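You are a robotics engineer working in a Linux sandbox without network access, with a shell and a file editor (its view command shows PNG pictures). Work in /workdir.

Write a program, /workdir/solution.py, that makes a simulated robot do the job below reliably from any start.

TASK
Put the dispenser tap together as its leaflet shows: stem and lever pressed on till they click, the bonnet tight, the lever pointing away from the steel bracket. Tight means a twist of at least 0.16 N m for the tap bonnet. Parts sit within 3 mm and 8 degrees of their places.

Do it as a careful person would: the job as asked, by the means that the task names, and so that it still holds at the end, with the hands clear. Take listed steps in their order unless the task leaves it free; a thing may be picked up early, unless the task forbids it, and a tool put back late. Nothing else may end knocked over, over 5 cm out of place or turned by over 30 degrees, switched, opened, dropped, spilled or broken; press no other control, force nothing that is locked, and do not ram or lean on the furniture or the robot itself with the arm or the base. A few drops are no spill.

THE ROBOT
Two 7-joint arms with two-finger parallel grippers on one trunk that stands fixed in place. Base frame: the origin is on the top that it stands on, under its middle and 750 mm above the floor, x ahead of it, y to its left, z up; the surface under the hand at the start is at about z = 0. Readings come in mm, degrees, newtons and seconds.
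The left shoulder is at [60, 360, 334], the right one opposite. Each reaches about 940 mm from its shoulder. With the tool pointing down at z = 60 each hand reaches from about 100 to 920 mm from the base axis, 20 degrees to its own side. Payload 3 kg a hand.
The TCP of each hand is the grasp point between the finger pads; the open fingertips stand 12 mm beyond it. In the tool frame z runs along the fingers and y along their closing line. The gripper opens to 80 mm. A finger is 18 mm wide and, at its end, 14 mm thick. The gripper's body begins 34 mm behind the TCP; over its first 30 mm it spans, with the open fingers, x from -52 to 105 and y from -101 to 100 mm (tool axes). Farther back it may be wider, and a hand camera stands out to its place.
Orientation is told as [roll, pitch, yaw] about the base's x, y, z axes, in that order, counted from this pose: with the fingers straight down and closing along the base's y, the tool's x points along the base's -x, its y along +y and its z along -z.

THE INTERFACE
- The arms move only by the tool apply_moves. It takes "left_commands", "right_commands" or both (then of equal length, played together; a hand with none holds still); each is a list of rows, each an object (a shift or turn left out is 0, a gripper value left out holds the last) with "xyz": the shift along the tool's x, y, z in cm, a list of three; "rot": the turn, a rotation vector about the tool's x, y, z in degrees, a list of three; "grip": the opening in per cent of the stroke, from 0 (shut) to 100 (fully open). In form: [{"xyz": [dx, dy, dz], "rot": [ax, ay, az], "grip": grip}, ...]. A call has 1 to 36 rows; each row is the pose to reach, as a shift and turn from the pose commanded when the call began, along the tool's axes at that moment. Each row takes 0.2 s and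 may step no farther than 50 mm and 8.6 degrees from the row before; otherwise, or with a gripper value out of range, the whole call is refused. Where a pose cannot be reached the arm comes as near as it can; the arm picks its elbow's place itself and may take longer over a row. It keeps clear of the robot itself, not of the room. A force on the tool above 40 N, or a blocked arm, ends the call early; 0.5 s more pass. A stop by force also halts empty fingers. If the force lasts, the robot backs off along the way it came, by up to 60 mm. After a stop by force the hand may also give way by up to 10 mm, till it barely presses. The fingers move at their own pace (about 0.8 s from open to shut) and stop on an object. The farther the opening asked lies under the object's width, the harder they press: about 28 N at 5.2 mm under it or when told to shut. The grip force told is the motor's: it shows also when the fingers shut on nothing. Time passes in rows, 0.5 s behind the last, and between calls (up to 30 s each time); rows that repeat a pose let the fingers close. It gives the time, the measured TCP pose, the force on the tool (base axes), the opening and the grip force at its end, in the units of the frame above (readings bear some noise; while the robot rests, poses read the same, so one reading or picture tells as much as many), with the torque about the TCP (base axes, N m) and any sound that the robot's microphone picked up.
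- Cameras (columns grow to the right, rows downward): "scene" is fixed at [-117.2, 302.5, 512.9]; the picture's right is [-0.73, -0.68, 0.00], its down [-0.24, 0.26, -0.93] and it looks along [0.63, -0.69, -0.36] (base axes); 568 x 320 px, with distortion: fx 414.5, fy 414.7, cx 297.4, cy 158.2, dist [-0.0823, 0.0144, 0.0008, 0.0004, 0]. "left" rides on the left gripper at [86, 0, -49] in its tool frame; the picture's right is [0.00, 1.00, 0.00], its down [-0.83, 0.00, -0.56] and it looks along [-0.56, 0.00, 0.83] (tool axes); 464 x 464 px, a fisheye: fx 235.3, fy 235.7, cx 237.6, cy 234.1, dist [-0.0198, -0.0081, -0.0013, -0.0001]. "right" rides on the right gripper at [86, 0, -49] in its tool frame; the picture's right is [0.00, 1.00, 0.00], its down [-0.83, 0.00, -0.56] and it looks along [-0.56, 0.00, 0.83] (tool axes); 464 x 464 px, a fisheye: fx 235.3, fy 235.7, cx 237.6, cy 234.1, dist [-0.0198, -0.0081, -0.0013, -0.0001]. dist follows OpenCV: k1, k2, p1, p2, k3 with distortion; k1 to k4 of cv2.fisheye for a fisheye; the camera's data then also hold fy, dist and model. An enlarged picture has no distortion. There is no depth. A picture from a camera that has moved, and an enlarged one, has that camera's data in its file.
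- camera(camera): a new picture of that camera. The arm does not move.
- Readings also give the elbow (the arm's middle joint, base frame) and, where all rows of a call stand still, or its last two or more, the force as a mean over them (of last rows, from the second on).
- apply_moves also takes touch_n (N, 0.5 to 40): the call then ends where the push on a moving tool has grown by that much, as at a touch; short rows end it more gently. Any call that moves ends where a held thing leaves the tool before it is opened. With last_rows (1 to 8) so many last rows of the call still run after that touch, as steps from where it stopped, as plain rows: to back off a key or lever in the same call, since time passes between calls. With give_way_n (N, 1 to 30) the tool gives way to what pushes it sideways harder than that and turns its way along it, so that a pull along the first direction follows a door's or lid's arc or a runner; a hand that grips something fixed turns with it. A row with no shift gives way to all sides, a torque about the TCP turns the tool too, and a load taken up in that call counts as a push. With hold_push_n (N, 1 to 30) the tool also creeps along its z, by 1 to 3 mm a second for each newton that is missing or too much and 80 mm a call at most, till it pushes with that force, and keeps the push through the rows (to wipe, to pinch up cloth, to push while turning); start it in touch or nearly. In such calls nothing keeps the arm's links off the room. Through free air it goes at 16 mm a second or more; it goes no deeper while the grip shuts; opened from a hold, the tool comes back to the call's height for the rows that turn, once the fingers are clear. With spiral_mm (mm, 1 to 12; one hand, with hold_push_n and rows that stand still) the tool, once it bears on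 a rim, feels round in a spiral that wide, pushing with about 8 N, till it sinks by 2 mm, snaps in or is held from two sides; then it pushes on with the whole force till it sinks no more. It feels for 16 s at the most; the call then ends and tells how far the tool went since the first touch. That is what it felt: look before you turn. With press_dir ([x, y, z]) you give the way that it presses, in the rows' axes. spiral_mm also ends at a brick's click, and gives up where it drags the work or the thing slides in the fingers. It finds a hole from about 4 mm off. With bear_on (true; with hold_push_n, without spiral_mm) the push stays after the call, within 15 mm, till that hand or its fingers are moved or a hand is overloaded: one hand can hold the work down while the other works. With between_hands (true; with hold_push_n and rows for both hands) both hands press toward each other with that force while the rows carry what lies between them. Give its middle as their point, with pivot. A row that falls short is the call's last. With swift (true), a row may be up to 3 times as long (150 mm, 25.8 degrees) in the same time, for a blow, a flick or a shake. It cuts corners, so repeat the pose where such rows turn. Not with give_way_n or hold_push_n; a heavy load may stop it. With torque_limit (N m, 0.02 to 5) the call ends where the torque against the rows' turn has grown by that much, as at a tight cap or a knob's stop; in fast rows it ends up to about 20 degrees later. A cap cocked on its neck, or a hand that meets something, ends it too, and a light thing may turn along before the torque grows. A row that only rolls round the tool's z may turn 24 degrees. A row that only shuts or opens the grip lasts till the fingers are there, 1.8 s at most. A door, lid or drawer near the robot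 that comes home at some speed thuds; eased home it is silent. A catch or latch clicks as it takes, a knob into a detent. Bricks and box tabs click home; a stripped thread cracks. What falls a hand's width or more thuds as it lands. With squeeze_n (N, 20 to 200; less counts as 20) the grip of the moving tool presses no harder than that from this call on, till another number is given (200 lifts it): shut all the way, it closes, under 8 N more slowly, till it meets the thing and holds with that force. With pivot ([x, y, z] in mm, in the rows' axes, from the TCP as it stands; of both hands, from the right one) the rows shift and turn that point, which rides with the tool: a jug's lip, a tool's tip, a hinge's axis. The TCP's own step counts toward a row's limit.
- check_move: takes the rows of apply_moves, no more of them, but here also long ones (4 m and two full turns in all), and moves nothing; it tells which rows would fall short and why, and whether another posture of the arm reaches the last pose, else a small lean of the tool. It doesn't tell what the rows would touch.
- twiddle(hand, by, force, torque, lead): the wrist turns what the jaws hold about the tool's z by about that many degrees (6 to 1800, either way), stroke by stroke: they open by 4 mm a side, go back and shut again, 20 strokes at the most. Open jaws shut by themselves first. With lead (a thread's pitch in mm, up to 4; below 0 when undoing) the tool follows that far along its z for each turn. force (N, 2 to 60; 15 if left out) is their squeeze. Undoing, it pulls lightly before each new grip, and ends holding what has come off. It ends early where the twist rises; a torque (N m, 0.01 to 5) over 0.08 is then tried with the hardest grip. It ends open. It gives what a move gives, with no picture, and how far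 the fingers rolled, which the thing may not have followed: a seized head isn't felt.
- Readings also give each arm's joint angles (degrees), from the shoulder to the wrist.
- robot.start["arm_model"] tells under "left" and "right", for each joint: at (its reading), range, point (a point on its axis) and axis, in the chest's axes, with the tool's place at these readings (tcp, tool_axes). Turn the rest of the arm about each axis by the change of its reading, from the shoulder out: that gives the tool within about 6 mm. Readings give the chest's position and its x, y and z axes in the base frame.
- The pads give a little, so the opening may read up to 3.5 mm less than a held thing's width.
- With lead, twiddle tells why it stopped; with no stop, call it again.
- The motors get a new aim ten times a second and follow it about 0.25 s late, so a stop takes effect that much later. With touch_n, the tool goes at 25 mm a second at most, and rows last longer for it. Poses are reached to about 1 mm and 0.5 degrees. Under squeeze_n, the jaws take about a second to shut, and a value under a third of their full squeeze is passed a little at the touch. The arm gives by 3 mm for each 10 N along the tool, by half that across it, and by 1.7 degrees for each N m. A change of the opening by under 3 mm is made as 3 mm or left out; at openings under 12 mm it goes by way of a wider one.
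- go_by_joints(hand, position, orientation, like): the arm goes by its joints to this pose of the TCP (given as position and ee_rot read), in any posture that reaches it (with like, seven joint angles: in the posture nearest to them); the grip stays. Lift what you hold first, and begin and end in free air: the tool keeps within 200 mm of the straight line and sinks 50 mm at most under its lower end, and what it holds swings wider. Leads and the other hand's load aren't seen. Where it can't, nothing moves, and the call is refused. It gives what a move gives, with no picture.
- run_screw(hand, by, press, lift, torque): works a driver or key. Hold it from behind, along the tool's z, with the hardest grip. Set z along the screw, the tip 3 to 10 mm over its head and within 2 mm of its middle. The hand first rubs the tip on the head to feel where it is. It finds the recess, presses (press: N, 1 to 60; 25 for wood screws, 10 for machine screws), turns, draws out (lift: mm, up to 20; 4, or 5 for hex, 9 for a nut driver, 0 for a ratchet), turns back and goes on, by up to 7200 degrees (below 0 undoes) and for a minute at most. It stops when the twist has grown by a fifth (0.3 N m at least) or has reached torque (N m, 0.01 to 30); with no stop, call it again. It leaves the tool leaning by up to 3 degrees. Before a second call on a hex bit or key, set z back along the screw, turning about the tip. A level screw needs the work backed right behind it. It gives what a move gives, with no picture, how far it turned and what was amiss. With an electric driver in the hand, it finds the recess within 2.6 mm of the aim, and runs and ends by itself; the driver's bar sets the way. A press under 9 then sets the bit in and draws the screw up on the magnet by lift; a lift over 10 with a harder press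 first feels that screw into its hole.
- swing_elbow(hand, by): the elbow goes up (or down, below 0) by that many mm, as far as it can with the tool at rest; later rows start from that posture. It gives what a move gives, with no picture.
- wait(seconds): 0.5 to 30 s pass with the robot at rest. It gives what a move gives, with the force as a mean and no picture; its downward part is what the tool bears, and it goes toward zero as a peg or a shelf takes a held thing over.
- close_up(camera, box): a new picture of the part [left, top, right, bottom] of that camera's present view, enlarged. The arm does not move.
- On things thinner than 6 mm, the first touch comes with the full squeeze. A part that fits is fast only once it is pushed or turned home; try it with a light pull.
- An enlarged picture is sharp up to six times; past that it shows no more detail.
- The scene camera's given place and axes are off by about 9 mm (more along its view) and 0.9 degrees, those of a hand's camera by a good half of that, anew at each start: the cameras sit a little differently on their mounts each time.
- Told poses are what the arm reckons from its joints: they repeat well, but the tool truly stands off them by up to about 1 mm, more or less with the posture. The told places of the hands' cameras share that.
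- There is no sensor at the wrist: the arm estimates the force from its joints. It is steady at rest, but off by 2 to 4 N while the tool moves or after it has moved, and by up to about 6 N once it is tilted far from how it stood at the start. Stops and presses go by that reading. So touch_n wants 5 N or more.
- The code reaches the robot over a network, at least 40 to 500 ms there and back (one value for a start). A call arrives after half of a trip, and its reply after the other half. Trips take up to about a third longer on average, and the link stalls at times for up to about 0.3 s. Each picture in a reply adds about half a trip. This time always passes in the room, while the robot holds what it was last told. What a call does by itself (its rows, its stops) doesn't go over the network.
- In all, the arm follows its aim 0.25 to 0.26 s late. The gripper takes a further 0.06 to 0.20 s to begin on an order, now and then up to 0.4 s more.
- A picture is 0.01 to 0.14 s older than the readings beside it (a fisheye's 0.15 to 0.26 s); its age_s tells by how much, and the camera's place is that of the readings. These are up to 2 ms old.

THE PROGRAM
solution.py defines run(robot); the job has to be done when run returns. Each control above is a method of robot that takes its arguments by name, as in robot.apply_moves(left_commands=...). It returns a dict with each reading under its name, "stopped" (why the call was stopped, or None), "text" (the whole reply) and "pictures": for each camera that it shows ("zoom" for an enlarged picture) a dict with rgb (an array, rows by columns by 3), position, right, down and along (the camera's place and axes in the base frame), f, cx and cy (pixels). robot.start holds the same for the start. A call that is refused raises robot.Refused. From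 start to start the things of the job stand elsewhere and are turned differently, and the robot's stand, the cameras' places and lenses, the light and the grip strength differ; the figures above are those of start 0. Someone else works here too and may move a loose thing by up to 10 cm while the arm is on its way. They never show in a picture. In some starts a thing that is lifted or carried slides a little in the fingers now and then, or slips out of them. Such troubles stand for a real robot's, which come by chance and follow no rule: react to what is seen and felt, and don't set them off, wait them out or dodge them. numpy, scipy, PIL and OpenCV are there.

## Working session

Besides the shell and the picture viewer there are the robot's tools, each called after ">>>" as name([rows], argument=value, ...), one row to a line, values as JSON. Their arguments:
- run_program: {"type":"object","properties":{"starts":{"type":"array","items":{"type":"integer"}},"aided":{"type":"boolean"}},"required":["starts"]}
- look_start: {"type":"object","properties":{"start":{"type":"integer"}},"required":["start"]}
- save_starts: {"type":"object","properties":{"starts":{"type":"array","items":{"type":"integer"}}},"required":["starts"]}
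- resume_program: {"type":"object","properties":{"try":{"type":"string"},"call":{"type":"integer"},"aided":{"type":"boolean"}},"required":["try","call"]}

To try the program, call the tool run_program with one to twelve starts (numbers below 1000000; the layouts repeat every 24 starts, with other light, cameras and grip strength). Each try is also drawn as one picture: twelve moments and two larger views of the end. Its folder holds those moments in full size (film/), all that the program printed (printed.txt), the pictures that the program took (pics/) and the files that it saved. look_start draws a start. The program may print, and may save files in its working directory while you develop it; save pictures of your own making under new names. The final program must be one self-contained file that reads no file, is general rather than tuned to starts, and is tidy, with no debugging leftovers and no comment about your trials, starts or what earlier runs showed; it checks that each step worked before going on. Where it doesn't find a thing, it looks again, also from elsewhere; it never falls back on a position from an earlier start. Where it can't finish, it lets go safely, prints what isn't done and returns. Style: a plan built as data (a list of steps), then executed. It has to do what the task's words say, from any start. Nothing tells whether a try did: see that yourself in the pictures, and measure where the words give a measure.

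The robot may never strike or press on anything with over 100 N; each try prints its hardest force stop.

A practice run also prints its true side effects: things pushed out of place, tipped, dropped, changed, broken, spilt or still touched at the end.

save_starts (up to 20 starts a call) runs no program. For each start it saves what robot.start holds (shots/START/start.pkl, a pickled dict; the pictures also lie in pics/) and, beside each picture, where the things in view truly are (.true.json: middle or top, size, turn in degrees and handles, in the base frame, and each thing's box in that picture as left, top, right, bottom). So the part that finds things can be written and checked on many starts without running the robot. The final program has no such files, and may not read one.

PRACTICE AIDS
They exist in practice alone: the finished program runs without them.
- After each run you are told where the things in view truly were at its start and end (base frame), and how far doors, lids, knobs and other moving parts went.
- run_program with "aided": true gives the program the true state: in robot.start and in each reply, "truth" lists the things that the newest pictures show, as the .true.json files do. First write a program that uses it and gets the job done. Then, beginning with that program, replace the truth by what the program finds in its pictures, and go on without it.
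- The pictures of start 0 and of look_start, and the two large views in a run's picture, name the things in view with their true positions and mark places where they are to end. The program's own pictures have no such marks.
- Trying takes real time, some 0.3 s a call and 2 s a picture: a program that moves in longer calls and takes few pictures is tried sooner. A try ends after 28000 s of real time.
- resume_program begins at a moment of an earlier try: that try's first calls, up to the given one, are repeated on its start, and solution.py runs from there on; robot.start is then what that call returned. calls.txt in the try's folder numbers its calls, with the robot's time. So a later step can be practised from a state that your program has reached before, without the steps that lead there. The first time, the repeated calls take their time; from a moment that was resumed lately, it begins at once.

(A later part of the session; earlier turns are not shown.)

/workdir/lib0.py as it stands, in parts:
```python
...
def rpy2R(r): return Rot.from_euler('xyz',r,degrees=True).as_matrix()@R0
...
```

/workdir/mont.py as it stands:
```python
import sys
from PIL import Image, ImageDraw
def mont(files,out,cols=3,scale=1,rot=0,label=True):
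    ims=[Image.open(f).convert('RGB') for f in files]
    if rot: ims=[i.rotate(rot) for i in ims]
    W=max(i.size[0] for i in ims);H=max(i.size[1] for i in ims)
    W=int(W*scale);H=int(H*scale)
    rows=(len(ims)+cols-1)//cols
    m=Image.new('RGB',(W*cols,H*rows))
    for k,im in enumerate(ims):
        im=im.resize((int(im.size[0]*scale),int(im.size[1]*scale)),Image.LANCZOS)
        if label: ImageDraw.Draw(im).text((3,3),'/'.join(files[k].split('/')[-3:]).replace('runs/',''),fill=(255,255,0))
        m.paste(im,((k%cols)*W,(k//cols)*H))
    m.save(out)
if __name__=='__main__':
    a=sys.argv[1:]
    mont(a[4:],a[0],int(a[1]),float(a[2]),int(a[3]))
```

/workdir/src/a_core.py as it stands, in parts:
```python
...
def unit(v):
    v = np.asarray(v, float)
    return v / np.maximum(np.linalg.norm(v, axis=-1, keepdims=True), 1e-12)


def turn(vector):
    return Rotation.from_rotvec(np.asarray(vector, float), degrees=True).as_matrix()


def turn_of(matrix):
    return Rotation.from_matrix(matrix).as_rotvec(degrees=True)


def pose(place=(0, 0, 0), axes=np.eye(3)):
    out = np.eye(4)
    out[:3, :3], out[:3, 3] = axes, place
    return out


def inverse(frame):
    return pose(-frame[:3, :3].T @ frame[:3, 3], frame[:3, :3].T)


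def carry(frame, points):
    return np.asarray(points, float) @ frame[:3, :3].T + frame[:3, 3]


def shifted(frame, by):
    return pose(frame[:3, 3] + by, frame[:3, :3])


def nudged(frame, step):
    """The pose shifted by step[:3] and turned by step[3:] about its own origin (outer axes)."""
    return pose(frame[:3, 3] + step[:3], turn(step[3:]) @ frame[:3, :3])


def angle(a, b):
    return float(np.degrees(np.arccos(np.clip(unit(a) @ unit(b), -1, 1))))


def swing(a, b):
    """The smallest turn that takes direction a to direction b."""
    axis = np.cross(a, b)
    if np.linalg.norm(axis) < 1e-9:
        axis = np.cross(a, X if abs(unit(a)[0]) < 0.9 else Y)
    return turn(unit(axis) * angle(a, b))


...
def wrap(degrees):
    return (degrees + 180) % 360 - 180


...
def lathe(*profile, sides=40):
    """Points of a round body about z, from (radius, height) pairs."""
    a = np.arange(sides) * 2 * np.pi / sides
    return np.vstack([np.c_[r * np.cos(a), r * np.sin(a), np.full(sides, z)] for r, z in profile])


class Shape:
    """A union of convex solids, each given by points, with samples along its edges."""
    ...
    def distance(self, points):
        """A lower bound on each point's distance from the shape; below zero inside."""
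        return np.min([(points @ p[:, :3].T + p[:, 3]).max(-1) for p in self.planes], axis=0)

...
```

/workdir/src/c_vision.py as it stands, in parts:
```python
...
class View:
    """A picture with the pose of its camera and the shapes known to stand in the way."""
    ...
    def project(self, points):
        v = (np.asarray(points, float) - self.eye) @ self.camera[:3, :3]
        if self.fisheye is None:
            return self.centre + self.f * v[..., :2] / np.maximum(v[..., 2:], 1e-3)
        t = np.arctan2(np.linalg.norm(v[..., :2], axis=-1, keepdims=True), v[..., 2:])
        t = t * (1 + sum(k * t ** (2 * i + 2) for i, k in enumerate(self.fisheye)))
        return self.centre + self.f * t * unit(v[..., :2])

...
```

View /workdir/v/m1.png

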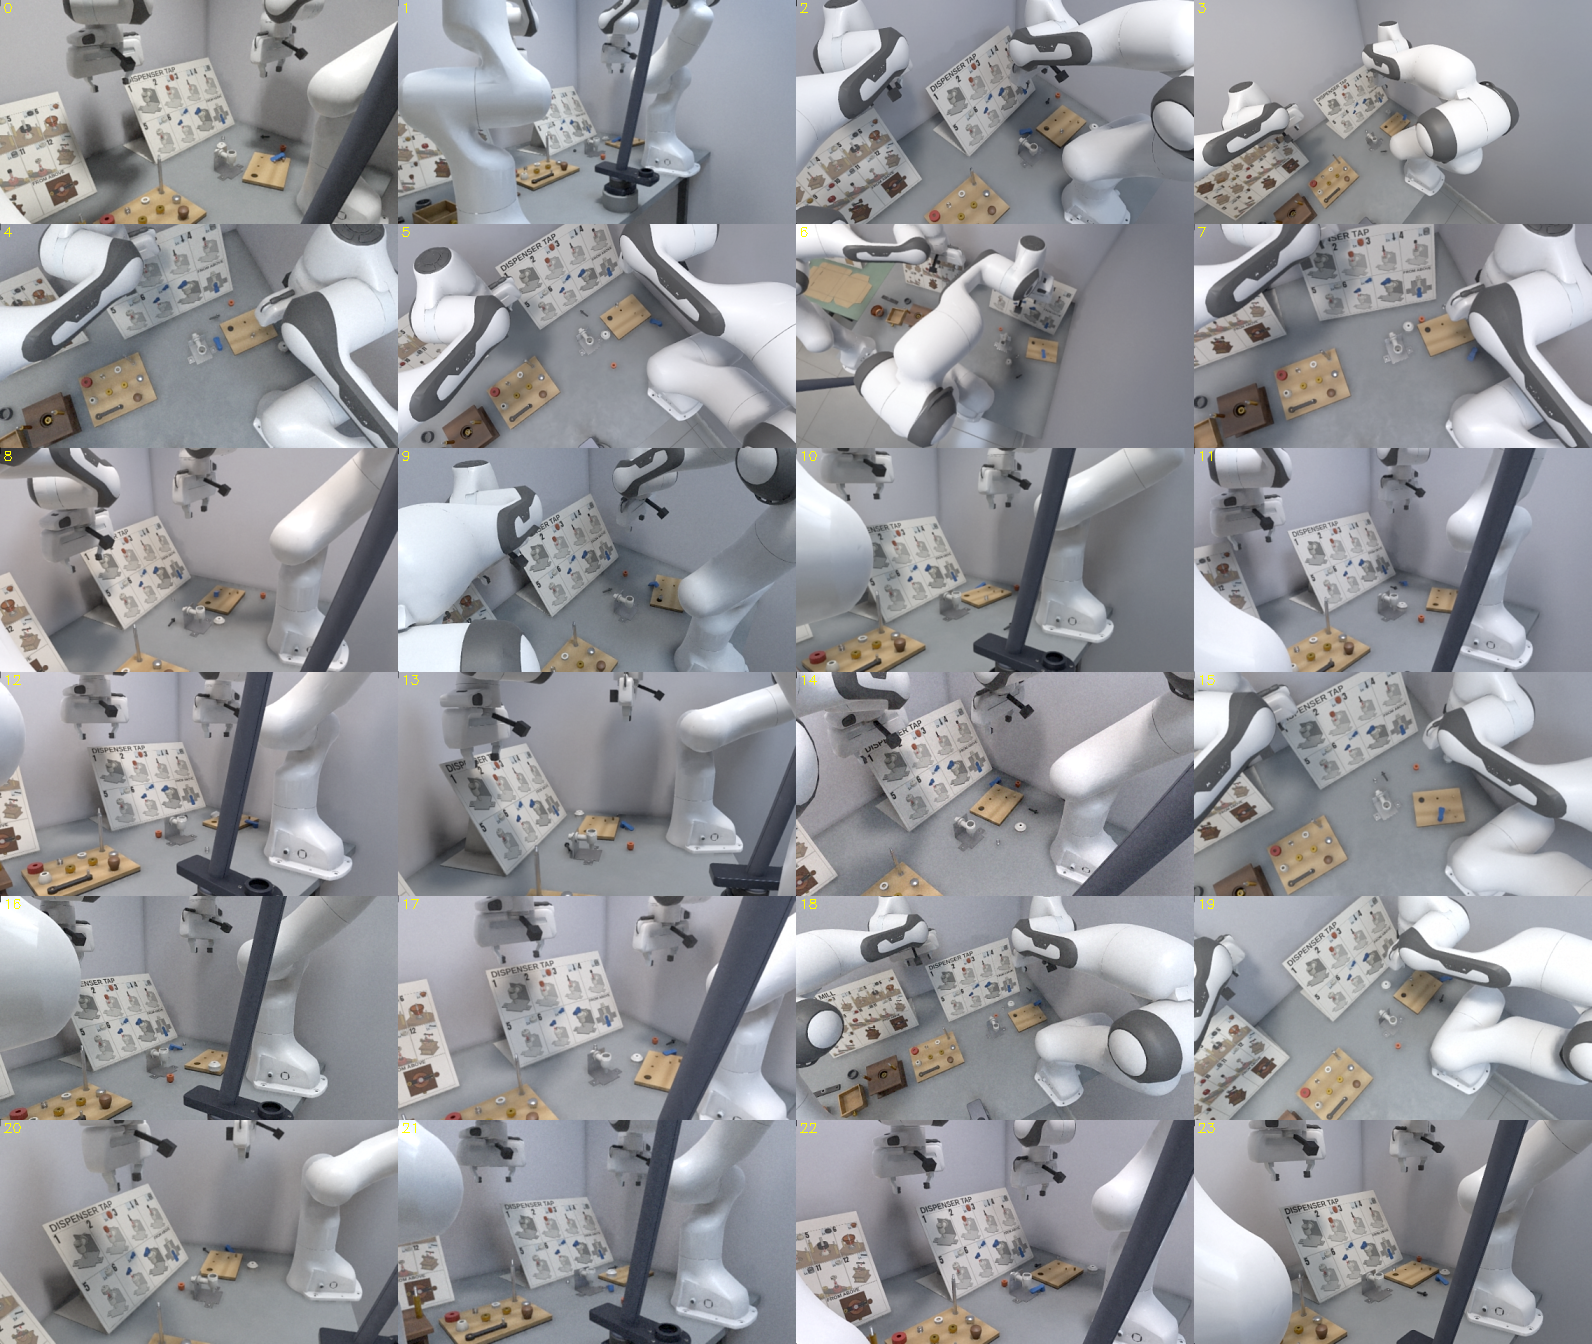

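```bash
cd /workdir; cat > src/d_kinematics.py <<'E'


# ---------------------------------------------------------------- the right arm's kinematics

SHOULDER = np.array([60.0, -360, 334])
LINKS = np.array([SHOULDER, (0, 0, 0), (0, 0, 316), (82.5, 0, 0), (-82.5, 0, 384), (0, 0, 0), (-88, 0, 207)])
JOINT_AXES = (2, 1, 2, 1, 2, 1, 2)
JOINT_RANGE = np.array([(-164, 164), (-99, 99), (-164, 164), (6, 174), (-164, 164), (-33, 179), (-209, 119)])


def about(axis, radians):
    """A stack of turns about one coordinate axis."""
    i, j = (axis + 1) % 3, (axis + 2) % 3
    out = np.zeros(np.shape(radians) + (3, 3))
    out[..., axis, axis] = 1
    out[..., i, i] = out[..., j, j] = np.cos(radians)
    out[..., j, i] = np.sin(radians)
    out[..., i, j] = -out[..., j, i]
    return out


def link_frames(joints):
    """The poses of the seven links for each posture; the last one is the tool's."""
    joints = np.radians(joints)
    frames = np.zeros(joints.shape + (4, 4))
    frames[..., 3, 3] = 1
    place, axes = np.zeros(3), np.eye(3)
    for i, (link, axis) in enumerate(zip(LINKS, JOINT_AXES)):
        place = place + axes @ link
        axes = axes @ about(axis, joints[..., i])
        frames[..., i, :3, :3], frames[..., i, :3, 3] = axes, place
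    return frames


def tool_at(joints):
    return link_frames(joints)[..., 6, :, :]


def joint_room(joints):
    """Degrees left to the nearest joint limit."""
    return np.minimum(joints - JOINT_RANGE[:, 0], JOINT_RANGE[:, 1] - joints).min(-1)


def postures(tool, step=4):
    """Postures that put the tool at that pose, sampled along the last joint."""
    q7 = np.radians(np.arange(*JOINT_RANGE[6], step)).repeat(2)
    branch = np.resize([1, -1], len(q7))
    wrist_axes = tool[:3, :3] @ about(2, -q7)
    reach = SHOULDER - tool[:3, 3] + wrist_axes @ LINKS[6]
    upper, lower = LINKS[2] + LINKS[3], LINKS[4]
    a, b, far = np.linalg.norm(upper), np.linalg.norm(lower), np.linalg.norm(reach, axis=1)
    with np.errstate(invalid="ignore"):
        q4 = np.radians(angle(upper, lower)) + np.arccos((far ** 2 - a * a - b * b) / (2 * a * b))
        back = -about(1, -q4) @ upper - lower
        x, y, z = np.einsum("nji,nj->in", wrist_axes, reach)
        q6 = branch * np.arccos(back[:, 2] / np.hypot(x, z)) - np.arctan2(x, z)
    q5 = np.arctan2(0, back[:, 0]) - np.arctan2(y, np.cos(q6) * x + np.sin(q6) * z)
    m = wrist_axes @ (about(1, q4) @ about(2, q5) @ about(1, q6)).transpose(0, 2, 1)
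    q1, q3 = np.arctan2(m[:, 1, 2], m[:, 0, 2]), np.arctan2(m[:, 2, 1], -m[:, 2, 0])
    q2 = np.arctan2(np.hypot(m[:, 0, 2], m[:, 1, 2]), m[:, 2, 2])
    found = np.degrees(np.r_[np.c_[q1, q2, q3, q4, q5, q6, q7], np.c_[q1 + np.pi, -q2, q3 + np.pi, q4, q5, q6, q7]])
    middle = JOINT_RANGE.mean(1)
    found = wrap(found - middle) + middle
    return found[joint_room(found) > 0]


def between(start, goal, step, turn_step):
    """Poses along the straight way from one pose to another, the goal included."""
    way = np.r_[goal[:3, 3] - start[:3, 3], turn_of(goal[:3, :3] @ start[:3, :3].T)]
    count = int(max(np.linalg.norm(way[:3]) / step, np.linalg.norm(way[3:]) / turn_step)) + 1
    return [nudged(start, way * (i + 1) / count) for i in range(count)]


def follow(joints, tools):
    """The postures that the arm takes, with the least joint motion, along a row of tool poses."""
    path = []
    for tool in tools:
        for _ in range(3):
            frames = link_frames(joints)
            axes = frames[np.arange(7), :3, JOINT_AXES]
            slopes = np.c_[np.cross(axes, frames[6, :3, 3] - frames[:, :3, 3]) / 300, axes].T
            gap = np.r_[(tool[:3, 3] - frames[6, :3, 3]) / 300,
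                        np.radians(turn_of(tool[:3, :3] @ frames[6, :3, :3].T))]
            joints = joints + np.degrees(slopes.T @ np.linalg.solve(slopes @ slopes.T + 1e-4 * np.eye(6), gap))
        path.append(joints)
    return np.array(path)
E
cat > t1.py <<'E'
from dev import *
from lib0 import rpy2R
d=pickle.load(open('shots/0/start.pkl','rb'))
q=np.array(d['right_joint angles']); print(tool_at(q),d['right_position'],link_frames(q)[3,:3,3],d['right_elbow'])
for p in [(338.6,-315,75),(289,-365,75),(338.6,-415,75),(338.6,-215,75)]:
    T=pose(p,rpy2R([0,0,0])); Q=postures(T,8); Q=Q[Q[:,1]<20]
    print(p,abs(tool_at(Q)-T).max())
    if p[1] in(-315,-365):
      for q in Q:
        if joint_room(q)>3 and abs(q[0])<120: print(q.round(0),link_frames(q)[3,:3,3].round(0))
E
python3 t1.py
```

```text
[[  -1.     -0.      0.    330.38]
 [  -0.      1.     -0.   -496.96]
 [  -0.     -0.     -1.    289.63]
 [   0.      0.      0.      1.  ]] [330.6, -496.8, 289.6] [-126.89 -400.18  598.8 ] [-127.0, -399.9, 599.0]
(338.6, -315, 75) 6.821210263296962e-13
[  34.   17.  -31.  147. -154.  -21. -201.] [ 217. -307.  615.]
[ -12.   17.   27.  146.  158.  -20. -145.] [ 225. -357.  616.]
[ -18.   18.   35.  147.  151.  -21. -137.] [ 226. -365.  615.]
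[ -25.   19.   43.  148.  144.  -22. -129.] [ 228. -375.  614.]
[114.  15. -86. 171.  62.  17. -33.] [ 100. -247.  638.]
[-96.  19.  85. 170. -68.  21.  55.] [ 131. -479.  630.]
[-65. -27.  96. 169.  75.  28. -41.] [  69. -186.  610.]
[-52. -96. 104. 169. 105.  93. -41.] [-70. -65. 282.]
[-66. -15.  94. 171.  62.  17. -33.] [ 100. -247.  638.]
[ 84. -19. -95. 170. -68.  21.  55.] [ 131. -479.  630.]
[ 80. -44. -97. 168. -85.  44.  63.] [ 102. -598.  553.]
[  76.  -71. -100.  168.  -95.   69.   63.] [  64. -673.  426.]
(289, -365, 75) 5.115907697472721e-13
[ -27.   11.   33.  156.  158.  -16. -153.] [ 195. -378.  631.]
[ -33.   12.   41.  157.  151.  -16. -145.] [ 194. -383.  631.]
[ -40.   13.   49.  158.  145.  -17. -137.] [ 193. -389.  631.]
[ -46.   14.   57.  159.  138.  -17. -129.] [ 193. -397.  630.]
[ -51.   15.   64.  161.  131.  -18. -121.] [ 192. -406.  629.]
[ -56.   18.   70.  162.  124.  -20. -113.] [ 192. -419.  627.]
[  54.   17.  -70.  162. -125.  -20.  111.] [ 195. -308.  627.]
[ 119.  -21. -104.  164.  117.  -23. -105.] [ 193. -437.  622.]
[ 114.  -27. -100.  166.  108.  -28.  -97.] [ 197. -468.  610.]
[-117.  -26.  100.  166. -109.  -27.   95.] [ 201. -261.  611.]
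(338.6, -415, 75) 5.115907697472721e-13
(338.6, -215, 75) 5.115907697472721e-13
```

```bash
cd /workdir; cat > src/g_arm.py <<'E'


# ---------------------------------------------------------------- moving the arm

DOWN = np.diag([-1.0, 1, -1])


def tool_axes(roll, pitch, yaw):
    return Rotation.from_euler("xyz", [roll, pitch, yaw], degrees=True).as_matrix() @ DOWN


class Arm:
    """The right arm: its latest readings and its moves."""

    def __init__(self, robot):
        self.robot = robot
        self.note(robot.start)

    def note(self, reply):
        self.tool = pose(reply["right_position"], tool_axes(*reply["right_ee_rot"]))
        self.joints = np.array(reply["right_joint angles"])
        self.force = np.array(reply["right_wrist_force"])
        self.torque = np.array(reply["right_torque"])
        self.opening = reply["right_opening"]
        self.stopped, self.text = reply["stopped"], reply["text"]

    def rows(self, tools, opening=None):
        steps = [inverse(self.tool) @ tool for tool in tools]
        grip = {} if opening is None else {"grip": float(np.clip(opening / 0.8, 0, 100))}
        return [{"xyz": (s[:3, 3] / 10).tolist(), "rot": turn_of(s[:3, :3]).tolist(), **grip} for s in steps]

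    def play(self, tools, opening=None, **options):
        self.note(self.robot.apply_moves(right_commands=self.rows(tools, opening), **options))

    def move(self, goal, step=12.0, **options):
        """Goes straight to the pose, step mm to a row."""
        step = max(step, np.linalg.norm(goal[:3, 3] - self.tool[:3, 3]) / 32)
        self.play(between(self.tool, goal, step, 5) + [goal] * 2, **options)

    def open(self, opening, **options):
        self.play([self.tool] * 2, opening, **options)

    def take_posture(self, joints):
        tool = tool_at(joints)
        orientation = Rotation.from_matrix(tool[:3, :3] @ DOWN).as_euler("xyz", degrees=True)
        self.note(self.robot.go_by_joints(hand="right", position=tool[:3, 3].tolist(),
                                          orientation=orientation.tolist(), like=joints.tolist()))
E
cat > mk.sh <<'E'
#!/bin/bash
# mk.sh [extra files]: builds solution.py
cd /workdir; cat src/[a-z]_*.py "$@" > solution.py; python3 -m py_compile solution.py
E
chmod +x mk.sh
cat > exlib.py <<'E'

import pickle
np.set_printoptions(suppress=True,linewidth=170,precision=1)
LOG=open('log.txt','w')
def log(*a): print(*a,file=LOG); LOG.flush()
def st(a,tag='',full=False):
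    log(tag,'p',a.tool[:3,3],'q',a.joints.round(0),'F',a.force,'T',a.torque.round(3).tolist(),'op',a.opening,'stop',a.stopped)
    if full: log('   ',[l for l in a.text.split('\n') if not l.startswith(('left','right_','chest','clock','truth'))])
def tru(robot,name):
    r=robot.camera(camera='right')
    for t in r.get('truth',[]):
        if t['name']==name: return t
def pick_posture(tool,near=None,flip=None):
    Q=postures(tool); Q=Q[abs(Q[:,0])<110]
    F=link_frames(Q); el=F[:,3,:3,3]
    ok=(el[:,1]>-430)&(el[:,1]<-130)&(el[:,2]>400)
    if flip is not None: ok&=(abs(Q[:,4])>120)==flip
    c=-np.minimum(joint_room(Q),20)+(0 if near is None else 0.03*abs(Q-near).sum(1))+1000*~ok
    return Q[c.argmin()] if c.min()<900 else None
def zoom_at(robot,a,P,half,name):
    pic=robot.camera(camera='right')['pictures']['right']
    cam=pose(pic['position'],np.stack([pic['right'],pic['down'],pic['along']],1))
    u=np.clip(View(pic,cam).project(np.array(P,float)),half+1,463-half)
    z=robot.close_up(camera='right',box=[int(u[0]-half),int(u[1]-half),int(u[0]+half),int(u[1]+half)])['pictures']['zoom']
    z['tool']=a.tool; z['op']=a.opening
    cv2.imwrite(name+'.png',z['rgb'][...,::-1]); pickle.dump(z,open(name+'.pkl','wb'))
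    return z
def park(robot):
    robot.go_by_joints(hand='left',position=[500,250,400],orientation=[0,0,0])
E
cat > ex4.py <<'E'
def run(robot):
    a=Arm(robot); park(robot)
    tap=np.array([338.6,-315,0])
    def go(T,flip=None):
        q=pick_posture(T,a.joints,flip); log('want',q.round(0)); a.take_posture(q); st(a,'joints'); log('   err',a.tool[:3,3]-T[:3,3],a.text[:60].replace('\n',' '))
    def rows(T,tag,**k):
        pred=follow(a.joints,between(a.tool,T,12,5))[-1]; a.move(T,**k); st(a,tag,True); log('   pred',pred.round(0),'err',a.tool[:3,3]-T[:3,3])
    V=tool_axes(0,0,0)
    go(pose(tap+[40,0,250],V))
    c=np.array(tru(robot,'seal cup')['centre']); log(c)
    a.open(40)
    go(pose([c[0],c[1],130],V),True)
    rows(pose([c[0],c[1],60],V),'down')
    zoom_at(robot,a,c,50,'a0')
    rows(pose([c[0],c[1],24],V),'down')
    a.open(0); st(a,'grip',True)
    rows(pose([c[0],c[1],130],V),'up')
    zoom_at(robot,a,a.tool[:3,3]-[0,0,10],60,'a1'); log(tru(robot,'seal cup'))
    rows(pose(tap+[0,0,130],V),'over')
    rows(pose(tap+[0,0,100],V),'over')
    zoom_at(robot,a,tap+[0,0,75],60,'a2')
    rows(pose(tap+[0,0,84.5],V),'in',step=3,touch_n=6)
    zoom_at(robot,a,tap+[0,0,75],60,'a3')
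    a.open(30); st(a,'open',True)
    rows(pose(tap+[0,0,130],V),'up')
    zoom_at(robot,a,tap+[0,0,70],45,'a4'); log(tru(robot,'seal cup'))
    rows(pose(tap+[50,0,150],V),'look')
    zoom_at(robot,a,tap+[0,0,70],40,'a5'); log(tru(robot,'seal cup'))
E
./mk.sh exlib.py ex4.py
```

```text
(no output)
```

>>> run_program(starts=[1], aided=true)

```text
start 1: the program ran to its end; ended at 33 s after 30 calls; force stops 0; side effects: none; picture: runs/010_start1/film.png
truly, at the start (base frame, mm): seal cup middle [273.0, -275.0, 10.0], turned 19.0 degrees; tap spring middle [411.0, -393.0, 6.0], turned 44.0 degrees; valve stem middle [441.0, -287.0, 6.0], turned 8.0 degrees; tap bonnet middle [435.0, -510.0, 10.0], turned -155.0 degrees; blue tap lever middle [353.0, -490.0, 19.0], turned 147.0 degrees; mill spindle middle [403.0, -95.0, 68.0], turned -90.0 degrees; spring collar middle [403.0, -41.0, 18.0], turned -90.0 degrees; mill spring middle [403.0, 13.0, 20.0], turned -90.0 degrees; grind ring middle [406.0, 67.0, 21.0], turned -90.0 degrees; tap parts board middle [322.0, -522.0, 13.0], turned -102.0 degrees; hand mill leaflet middle [642.0, 230.0, 133.0], turned -90.0 degrees; thumb nut middle [346.0, -44.0, 21.0], turned -90.0 degrees; thumb nut middle [346.0, 9.0, 21.0], turned -90.0 degrees; domed nut middle [346.0, -98.0, 23.0], turned -90.0 degrees; mill parts board middle [348.0, -15.0, 11.0], turned -90.0 degrees; cone burr middle [342.0, 65.0, 23.0], turned -90.0 degrees
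truly, at the end (base frame, mm): seal cup middle [338.0, -315.0, 56.0], turned 16.0 degrees; tap spring middle [411.0, -393.0, 6.0], turned 44.0 degrees; valve stem middle [441.0, -287.0, 6.0], turned 8.0 degrees; tap bonnet middle [435.0, -510.0, 10.0], turned -155.0 degrees; blue tap lever middle [353.0, -490.0, 19.0], turned 147.0 degrees; dispenser tap leaflet middle [607.0, -359.0, 133.0], turned -80.0 degrees; mill spindle middle [403.0, -95.0, 68.0], turned -90.0 degrees; domed nut middle [346.0, -98.0, 23.0], turned -90.0 degrees; tap parts board middle [322.0, -522.0, 13.0], turned -102.0 degrees; crank knob middle [290.0, -70.0, 29.0], turned -90.0 degrees; thumb nut middle [346.0, -44.0, 21.0], turned -90.0 degrees; spring collar middle [403.0, -41.0, 18.0], turned -90.0 degrees; mill parts board middle [348.0, -15.0, 11.0], turned -90.0 degrees; hand mill leaflet middle [642.0, 230.0, 133.0], turned -90.0 degrees; thumb nut middle [346.0, 9.0, 21.0], turned -90.0 degrees; mill spring middle [403.0, 13.0, 20.0], turned -90.0 degrees
```

```bash
cd /workdir; cat runs/010_start1/log.txt | cut -c1-330; python3 mont.py v/m1.png 3 0.8 0 runs/010_start1/a?.png
```

```text
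want [-46. -57.  55. 161.  48.  68. -29.]
joints p [ 379.1 -315.   249.6] q [-43. -54.  53. 162.  45.  66. -27.] F [-0.2 -0.6  1.4] T [0.01, -0.09, 0.04] op 79.9 stop None
   err [ 0.5  0.  -0.4] clock: 4.8 left_position: [500.4, 249.5, 400.0] left_ee_rot:
[ 273. -275.   10.]
want [ -68.   10.   98.  157.  157.  -26. -129.]
joints p [ 272.3 -275.1  129.7] q [ -68.   13.  100.  158.  150.  -27. -121.] F [-0.5  2.3 -0.6] T [-0.22, -0.25, -0.05] op 39.9 stop None
   err [-0.7 -0.1 -0.3] clock: 9.8 left_position: [500.4, 249.4, 400.0] left_ee_rot:
down p [ 273.4 -275.3   60. ] q [-17.  16.  53. 162. 125. -15. -90.] F [0.3 1.6 0.7] T [-0.17, 0.03, 0.08] op 39.9 stop None
    ["right joints allow a turn about the tool's z of: [250.0, -140.0]"]
   pred [-15.  15.  52. 161. 127. -15. -92.] err [ 0.4 -0.3  0. ]
down p [ 272.6 -274.5   24.2] q [ 32.  17.   8. 162. 121.  -3. -81.] F [ 0.1 -0.1  1. ] T [0.0, -0.15, 0.01] op 39.9 stop None
    ["right joints allow a turn about the tool's z of: [250.0, -150.0]"]
   pred [ 33.  17.   7. 162. 119.  -2. -78.] err [-0.4  0.5  0.2]
grip p [ 272.7 -274.4   24.4] q [ 29.  17.  11. 162. 119.  -4. -79.] F [-0.3  0.6  1.3] T [0.06, -0.16, 0.08] op 12.5 stop None
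    ["right joints allow a turn about the tool's z of: [250.0, -150.0]"]
up p [ 272.6 -275.5  129.6] q [ -66.   18.  100.  159.  142.  -29. -112.] F [-0.2  2.  -1.4] T [-0.11, -0.07, 0.05] op 12.5 stop None
    ["right joints allow a turn about the tool's z of: [250.0, -100.0]"]
   pred [ -66.   20.  100.  160.  139.  -31. -107.] err [-0.4 -0.5 -0.4]
{'name': 'seal cup', 'centre': [273.0, -276.0, 115.0], 'size': [20.0, 20.0, 20.0], 'yaw': 17.0, 'tilt': 1, 'foot_top_z': [105.0, 126.0]}
over p [ 339.  -315.4  130. ] q [ -59.   20.   79.  149.  141.  -33. -126.] F [-0.9  2.1  0.4] T [-0.38, -0.22, -0.08] op 12.5 stop None
    ["right joints allow a turn about the tool's z of: [270.0, -80.0]"]
   pred [ -62.   25.   83.  151.  134.  -35. -119.] err [ 0.4 -0.4  0. ]
over p [ 338.  -314.7  100. ] q [ -48.   22.   69.  151.  134.  -29. -118.] F [-0.1  1.2  1.4] T [-0.13, -0.05, 0.04] op 12.5 stop None
    ["right joints allow a turn about the tool's z of: [270.0, -100.0]"]
   pred [ -47.   22.   68.  150.  134.  -29. -119.] err [-0.6  0.3  0. ]
in p [ 338.8 -315.2   85. ] q [ -42.   23.   63.  151.  130.  -27. -114.] F [-2.5  2.2  2.4] T [-0.1, 0.05, 0.13] op 12.5 stop None
    ["right joints allow a turn about the tool's z of: [270.0, -100.0]"]
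   pred [ -42.   23.   63.  151.  130.  -27. -114.] err [ 0.2 -0.2  0.5]
open p [ 338.8 -315.3   84.9] q [ -42.   23.   63.  151.  130.  -27. -114.] F [-0.2  1.4  2. ] T [-0.1, -0.01, 0.13] op 30.4 stop None
    ["right joints allow a turn about the tool's z of: [270.0, -100.0]"]
up p [ 338.7 -314.4  129.6] q [ -58.   20.   78.  149.  142.  -32. -127.] F [-0.2  1.4 -1.1] T [-0.09, -0.12, -0.01] op 30.4 stop None
    ["right joints allow a turn about the tool's z of: [270.0, -80.0]"]
   pred [ -59.   20.   79.  149.  141.  -33. -126.] err [ 0.1  0.6 -0.4]
{'name': 'seal cup', 'centre': [338.0, -315.0, 56.0], 'size': [20.0, 20.0, 20.0], 'yaw': 16.0, 'tilt': 0, 'foot_top_z': [46.0, 66.0]}
look p [ 378.8 -315.4  145.7] q [ -32.   12.   45.  139.  164.  -33. -154.] F [-0.6  1.  -0.3] T [-0.2, -0.09, 0.06] op 30.4 stop None
    ['right hand out of reach, approached as far as the arm can: row 5 (row 5: joint 5, 6 at its end (1 is at the shoulder); short by 11.0 mm and 1.0 degrees)', "right joints allow a turn about the tool's z of: [270.0, -60.0]"]
   pred [ -55.   26.   74.  140.  140.  -40. -129.] err [-9.8 -0.4 -4.3]
{'name': 'seal cup', 'centre': [338.0, -315.0, 56.0], 'size': [20.0, 20.0, 20.0], 'yaw': 16.0, 'tilt': 0, 'foot_top_z': [46.0, 66.0]}
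```

View /workdir/v/m1.png

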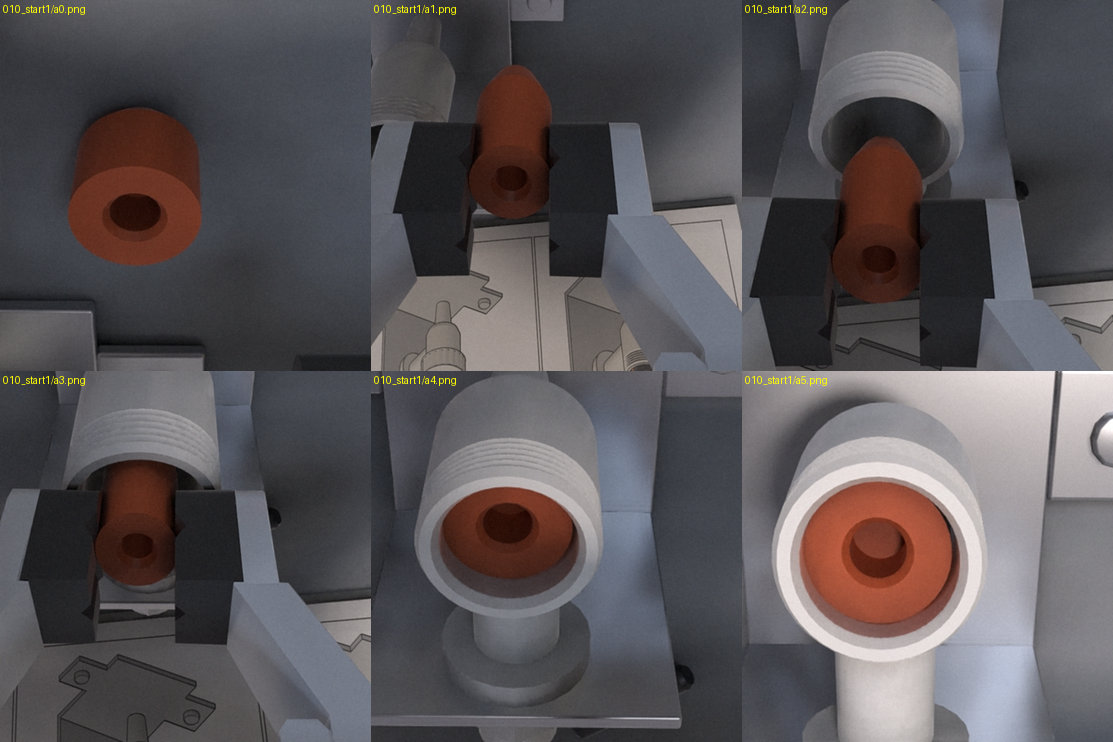

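```bash
cd /workdir; cat > src/e_collision.py <<'E'


# ---------------------------------------------------------------- keeping clear

def skin(spacing, *clouds):
    """Points spread over the faces of convex solids."""
    points = []
    for cloud in clouds:
        for a, b, c in cloud[ConvexHull(cloud).simplices]:
            count = int(3 * max(np.linalg.norm(e) for e in (b - a, c - b, a - c)) / spacing) + 1
            u, v = np.array([(i, j) for i in range(count + 1) for j in range(count + 1 - i)]).T / count
            points.append(a + np.outer(u, b - a) + np.outer(v, c - a))
    corners = np.vstack(clouds)
    points = np.vstack(points)
    return np.vstack([corners, points[np.unique((points / spacing).round(), axis=0, return_index=True)[1]]])


def prism(outline, ys):
    """A solid from an outline in x and z, drawn out along y."""
    return np.array([(x, y, z) for x, z in outline for y in ys], float)


FINGER = (prism([(s * x, z) for s in (-1, 1) for x, z in ((8.8, -6), (8.8, 9.5), (6.5, 12))], (0, 15)),
          np.vstack([box((-9, 9), (8, 15), [4]), box((-10.5, 10.5), (12, 27), (-24, -34))]))
PALM = (box((-20, 20), (-103, 103), (-34, -100)), box((-31, 31), (-50, 50), (-75, -113)),
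        box((-52, -20), (-18, 18), (-46, -84)),
        prism([(70, -50), (103, -49), (116, -72), (100, -90), (70, -80)], (-18, 18)),
        prism([(20, -85), (30, -105), (100, -90), (70, -65)], (-10, 10)),
        lathe((46, -110), (46, -165), sides=12), box((-30, 30), (-92, 80), (-113, -160)))
FINGER_SKIN, PALM_SKIN = skin(3.5, *FINGER), skin(12, *PALM)
PALM_MARGIN, LINK_MARGIN = 5, 15

# Balls that cover the arm's links: link, centre in the link's frame, radius.
BALLS = np.array([(2, 0, 0, -170, 62), (2, 0, 0, -90, 62), (3, 0, -52, 0, 62), (3, 0, 52, 0, 62),
                  (4, 0, 0, -320, 62), (4, 0, 0, -245, 60), (4, 0, 55, -180, 45), (4, 0, 80, -120, 38),
                  (4, 0, 85, -60, 40), (4, 0, 78, 0, 54), (5, 0, 0, 0, 56), (5, -44, 0, 0, 54),
                  (5, -88, 0, -55, 48), (5, -88, 0, 0, 50), (5, -88, 0, 45, 48)], float)
# Rods that the hand and wrist must miss: link, two ends in the link's frame, radius, balls they may touch.
RODS = [(0, (0, 0, -334), (0, 0, -60), 75, 5), (1, (0, -70, 0), (0, 70, 0), 60, 6), (1, (0, 0, 0), (0, 0, 250), 62, 7),
        (4, (0, 0, -330), (0, 0, -230), 58, len(BALLS)), (4, (0, 50, -200), (0, 88, -40), 32, len(BALLS))]


class Solid:
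    """An obstacle, to be missed by the margin."""

    def __init__(self, clouds, frame=np.eye(4), margin=0.0):
        self.shape, self.margin = Shape(*[carry(frame, c) for c in clouds]), margin
        self.low, self.high = self.shape.points.min(0), self.shape.points.max(0)


def hand_points(opening):
    """Points on the hand in the tool's frame, and the room that each needs."""
    finger = FINGER_SKIN + Y * opening / 2
    room = np.r_[np.zeros(2 * len(finger)), np.full(len(PALM_SKIN), PALM_MARGIN)]
    return np.vstack([finger, finger * (1, -1, 1), PALM_SKIN]), room


def gap(solids, points, room=0.0, enough=25.0):
    """How much more than their room the points keep from the solids, up to enough."""
    room = np.broadcast_to(room, points.shape[:-1]).ravel()
    points, least = points.reshape(-1, 3), enough
    low, high = points - room[:, None], points + room[:, None]
    lowest, highest = low.min(0), high.max(0)
    for solid in solids:
        under, over = solid.low - least - solid.margin, solid.high + least + solid.margin
        if (highest > under).all() and (lowest < over).all():
            near = ((high > under) & (low < over)).all(1)
            if near.any():
                least = min(least, (solid.shape.distance(points[near]) - room[near]).min() - solid.margin)
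    return least


def carry_each(frames, points):
    return points @ frames[:, :3, :3].transpose(0, 2, 1) + frames[:, None, :3, 3]


def hand_gap(solids, tools, opening):
    points, room = hand_points(opening)
    return gap(solids, carry_each(np.array(tools), points), room)


def links_gap(solids, path):
    """The room that the arm's links keep from the solids and from each other along a row of postures."""
    frames = link_frames(path)
    holders = frames[:, BALLS[:, 0].astype(int)]
    balls = (holders[..., :3, :3] @ BALLS[:, 1:4, None])[..., 0] + holders[..., :3, 3]
    least = gap(solids, balls, BALLS[:, 4] + LINK_MARGIN)
    points = np.concatenate([balls, carry_each(frames[:, 6], np.vstack(PALM))], axis=1)
    radii = np.r_[BALLS[:, 4], np.zeros(points.shape[1] - len(BALLS))] + LINK_MARGIN
    for link, start, end, radius, first in RODS:
        a, b = carry_each(frames[:, link], np.array([start, end], float)).transpose(1, 0, 2)[:, :, None]
        t = np.clip(((points[:, first:] - a) * (b - a)).sum(-1) / ((b - a) ** 2).sum(-1), 0, 1)
        apart = np.linalg.norm(points[:, first:] - a - t[..., None] * (b - a), axis=-1)
        least = min(least, (apart - radii[first:]).min() - radius)
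    return least
E
cat > t1.py <<'E'
from dev import *
import time
print(len(FINGER_SKIN),len(PALM_SKIN))
for q in ([0.6,-48.3,-27.6,163.1,-22.7,63.5,-8.1],[4.2,-53.4,-24.7,165.7,-21.5,66.7,-2.3],[32,17,8,162,121,-3,-81],[2.7,-71.0,-11.4,164.5,-10.8,86.1,-0.1]):
    print(links_gap([],np.array([q],float)))
def world(tap,lx):
    x,y=tap
    return [Solid([box((-300,900),(-900,900),(-50,0))]),Solid([box((-600,900),(y-335-100,y-335),(0,1500))],margin=3),
      Solid([box((-250,70),(-35,35),(0,900))]),Solid([prism([(lx-96,0),(lx+96,0),(lx-5,265),(lx+5,265)],(y-260,y+200))],margin=5),
      Solid([box((x-80,x+100),(y+190,y+600),(0,140))]),
      Solid([lathe((14,0),(14,70.6),sides=12),box((37,45),(-30,30),(0,66)),box((0,62),(-12,12),(40,62))],pose([x,y,0]))]
for tap in [(338.6,-215),(338.6,-315),(338.6,-415),(289,-365)]:
  W=world(tap,560)
  for tilt in (0,53,73,-53,-73):
    out=[];t0=time.time()
    for az in range(0,360,20):
        T=pose([tap[0],tap[1],88],turn(Z*az)@turn(Y*tilt)@DOWN)
        if hand_gap(W,[T],7)<0: out.append(' h'); continue
        Q=postures(T); best=0
        for q in Q[np.argsort(-joint_room(Q))][:40]:
            P=np.vstack([q,follow(q,[shifted(T,Z*h) for h in (15,30)])])
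            if links_gap(W,P)>0: best=max(best,joint_room(P).min())
        out.append('%2d'%best)
    print(tap,tilt,' '.join(out),round(time.time()-t0,1))
E
python3 t1.py
```

```text
427 1126
25.0
25.0
24.607645618926554
25.0
(338.6, -215) 0  8  8  8  8  8  8  8  8  8  7  4  3  8  8  8  8  8  8 1.1
(338.6, -215) 53  0  0  h 39  0  0 16  6  0  0  0  0  0  0 10 19  0  0 1.0
(338.6, -215) 73  h  h  h  h  0  0  h 14  4 13  0  0  0  6 17  0  h  h 0.7
(338.6, -215) -53  0  0  0  0  0 10 19  h  0  0  0  0 39  0  0 13  6  0 0.9
(338.6, -215) -73  h  h  h  h  h  h  h  h  h  h  h  h  h  h  h  h  h  h 0.0
(338.6, -315) 0  5  5  5  5  5  5  5  5  5  5  5  5  5  5  5  5  5  5 1.0
(338.6, -315) 53  0  0  h 29  0  0  0  0  0  0  0  0  0  5 14 24  0  0 0.8
(338.6, -315) 73  h  h  h  h  0  0  h  0  0  0  0  0  2 12 24  0  h  h 0.6
(338.6, -315) -53  0  0  0  0  5 14 23  h  0  0  0  0 29  0  0  0  0  0 0.8
(338.6, -315) -73  h  h  h  h  h  h  h  h  h  h  h  h  h  h  h  h  h  h 0.0
(338.6, -415) 0  5  5  5  5  5  5  5  5  5  5  5  5  5  5  5  5  5  5 1.0
(338.6, -415) 53  0  0  h 24  0  0  0  0  0  0  0  0  6 15 25 29  0  0 0.8
(338.6, -415) 73  h  h  h  h  0  0  h  0  0  0 12  2 13 24 33  0  h  h 0.6
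(338.6, -415) -53  0  0  0  6 15 23 27  h  0  0  0  0 24  0  0  0  0  0 0.7
(338.6, -415) -73  h  h  h  h  h  h  h  h  h  h  h  h  h  h  h  h  h  h 0.0
(289, -365) 0  8  8  8  8  8  8  8  8  8  8  8  8  8  8  8  8  8  8 0.9
(289, -365) 53  0  0 23 18  0  0  0  0  0  0  0  0  0  3 13 21 24  0 0.8
(289, -365) 73  h  h  h  0  0  0  h  0  0  0  0  0  2 13 23 26  h  h 0.6
(289, -365) -53  0  0  0  0  3 13 17 20  0  0  0 23 18  0  0  0  0  0 0.8
(289, -365) -73  h  h  h  h  h  h  h  h  h  h  h  h  h  h  h  h  h  h 0.0
```

```bash
cd /workdir; cat > src/b_models.py <<'E'


# ---------------------------------------------------------------- the things of the job

def ring(radius, height, outward=1):
    """A hole's rim, drawn as a thin disc that stands just proud of the face around it."""
    return lathe((radius, height - 0.1 * outward), (radius, height + 0.05 * outward))


def paddle():
    a = np.radians(np.arange(0, 91, 15))
    outline = np.vstack([np.c_[34 + 5.9 * np.cos(a), s * (5 + 5.9 * np.sin(a))] for s in (1, -1)] + [(6, 7), (6, -7)])
    return np.array([(x, y, z) for x, y in outline for z in (13, 17.05)])


def along_x(points, height):
    return points[:, ::-1] + Z * height


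RIM = 70.6
# The tap's frame: origin on the table under the bore, x toward the bracket's upright.
TAP = Shape(lathe((8, 37.3), (14, 43), (14, RIM)), ring(11.9, RIM), lathe((5.4, 17.6), (6.4, 37.4), sides=24),
            box((42.1, 44.9), (-29.8, 29.8), (0, 66)), box((-24.8, 44.9), (-29.8, 29.8), (0, 2.4)),
            box((-11.7, 11.7), (-51.7, 51.7), (0, 2.39)), along_x(lathe((8, 5), (8, 42.1), sides=24), 50),
            along_x(lathe((13.9, 37), (13.9, 42.1)), 50), spacing=1.5)
TAP_BULK = (lathe((8, 17), (14, 43), (14, RIM), sides=16), box((42, 45), (-30, 30), (0, 66)),
            box((-25, 45), (-30, 30), (0, 2.5)), box((-12, 12), (-52, 52), (0, 2.5)),
            lathe((6, 0), (6, 7), sides=8) + 42 * Y, lathe((6, 0), (6, 7), sides=8) - 42 * Y,
            box((0, 42), (-8, 8), (42, 58)), box((37, 64), (-14, 14), (36, 64)))
BOARD_TOP = 14.0
BOARD = Shape(box((-82.5, 82.5), (-60, 60), (0, BOARD_TOP)), ring(10.3, BOARD_TOP) + (-54.9, 29.9, 0),
              ring(3.7, BOARD_TOP) + (0.3, 29.9, 0), spacing=2.5)


class Grip:
    """A way to hold a part: the tool's pose in the part's frame, the width held and a cost."""

    def __init__(self, point, closing, pitch, depth, width, cost):
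        fingers = turn(pitch * closing) @ (-Z if abs(closing[2]) < 0.5 else X)
        self.tool = pose(point - depth * fingers, np.c_[np.cross(closing, fingers), closing, fingers])
        self.point, self.width, self.cost = np.array(point, float), width, cost


class Part:
    """A loose part. Its frame's z is its axis, pointing up when it sits in the tap.

    seat: the height of its origin in the tap. fall: how far above that it may be let go.
    rests: which way is up, in its own frame, as it lies on a table; handiest first.
    """

    def __init__(self, name, solids, marks, seat, fall, rests, grips, round_=True, squeeze=None):
        self.name, self.seat, self.fall, self.grips = name, seat, fall, grips
        self.rests, self.round, self.squeeze = [unit(up) for up in rests], round_, squeeze
        self.shape = Shape(*solids, *marks, spacing=0.8)
        self.bulk = [cloud if len(cloud) % 40 else cloud[::2] for cloud in solids]
        self.middle = (self.shape.points.min(0) + self.shape.points.max(0)) / 2
        self.radius = np.linalg.norm(self.shape.points - self.middle, axis=1).max()

    def resting(self, up, yaw, place):
        """Its pose with that side up and its middle over the place."""
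        axes = turn(yaw * Z) @ swing(up, Z)
        x, y, _ = place - axes @ self.middle
        return pose((x, y, place[2] - (self.shape.points @ axes[2]).min()), axes)


def leaning(degrees):
    return turn(-degrees * Y) @ Z


PITCHES = range(-165, 181, 15)


def round_grips(height, depth, width):
    return [Grip(height * Z, Y, pitch, depth, width, abs(pitch) / 10) for pitch in PITCHES]


CUP = Part("seal cup", [lathe((5.8, 0), (9.9, 5.8), (9.9, 20))], [ring(4.8, 20)], seat=46, fall=19,
           rests=[Z, X, -Z], grips=round_grips(15, 7, 19.8), squeeze=3.5)
STEM = Part("stem", [lathe((2.3, 0), (3.4, 1.2), (3.4, 9.3), sides=24), lathe((7.4, 8.85), (7.4, 10.85)),
                     lathe((3.4, 10.4), (3.4, 38.2), (2.8, 38.9), sides=24)], [], seat=57.2, fall=0,
            rests=[leaning(98.2)],
            grips=[Grip(27 * Z, Y, pitch, 8, 6.8, abs(pitch - 75) / 10) for pitch in (-105, -90, -75, 70, 75, 82, 90, 98, 115, 130)]
            + [Grip(19.5 * Z, Z, 0, 7, 38.9, 6)])
SPRING = Part("spring", [lathe((7, 0), (7, 12))], [ring(5.7, 12), ring(5.7, 0, -1)], seat=68, fall=9,
              rests=[Z, X], grips=round_grips(7.5, 7, 14))
BONNET = Part("bonnet", [lathe((18, 0), (18, 13.1), (11.5, 20.8))], [ring(3.9, 20.8), ring(14.3, 0, -1)], seat=68, fall=3,
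              rests=[Z, X, -Z], grips=round_grips(8, 5, 36))
LEVER = Part("lever", [lathe((8.95, 0), (8.95, 17.1), (8, 18.1)), paddle()], [ring(4, 0, -1)], seat=86, fall=0,
             rests=[leaning(22), Y, -Y, -Z], round_=False,
             grips=[Grip(10 * Z, side * Y, pitch, 6, 17.9, abs(pitch) / 10) for side in (1, -1) for pitch in PITCHES]
             + [Grip((15.5, 0, 13), side * X, pitch, 4, 49, 9) for side in (1, -1) for pitch in PITCHES])
PARTS = (CUP, STEM, SPRING, BONNET, LEVER)
E
cat > t1.py <<'E'
from dev import *
g=Grip(27*Z,Y,75,8,6.8,0); print(g.tool)
print(STEM.resting(STEM.rests[0],0,np.array([0,0,0.])))
print(LEVER.resting(LEVER.rests[0],0,np.array([0,0,0.])))
print([ (p.name,p.radius,[len(c) for c in p.bulk]) for p in PARTS])
E
python3 t1.py; python3 mont.py v/m1.png 2 1.5 0 runs/009_start3/pics/$(ls runs/009_start3/pics | grep png | tail -1)  runs/009_start16/pics/$(ls runs/009_start16/pics | grep png | tail -8 | head -1)
```

```text
[[-0.26  0.   -0.97  7.73]
 [ 0.    1.    0.    0.  ]
 [ 0.97  0.   -0.26 29.07]
 [ 0.    0.    0.    1.  ]]
[[ -0.14   0.     0.99 -19.25]
 [  0.     1.     0.     0.  ]
 [ -0.99   0.    -0.14   8.87]
 [  0.     0.     0.     1.  ]]
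[[  0.93   0.     0.37 -17.73]
 [  0.     1.     0.     0.  ]
 [ -0.37   0.     0.93   3.35]
 [  0.     0.     0.     1.  ]]
[('seal cup', np.float64(14.05384733800677), [60]), ('stem', np.float64(19.650508899262633), [72, 40, 72]), ('spring', np.float64(9.219544457292887), [40]), ('bonnet', np.float64(20.788458336298056), [60]), ('lever', np.float64(26.340142931630183), [60, 32])]
```

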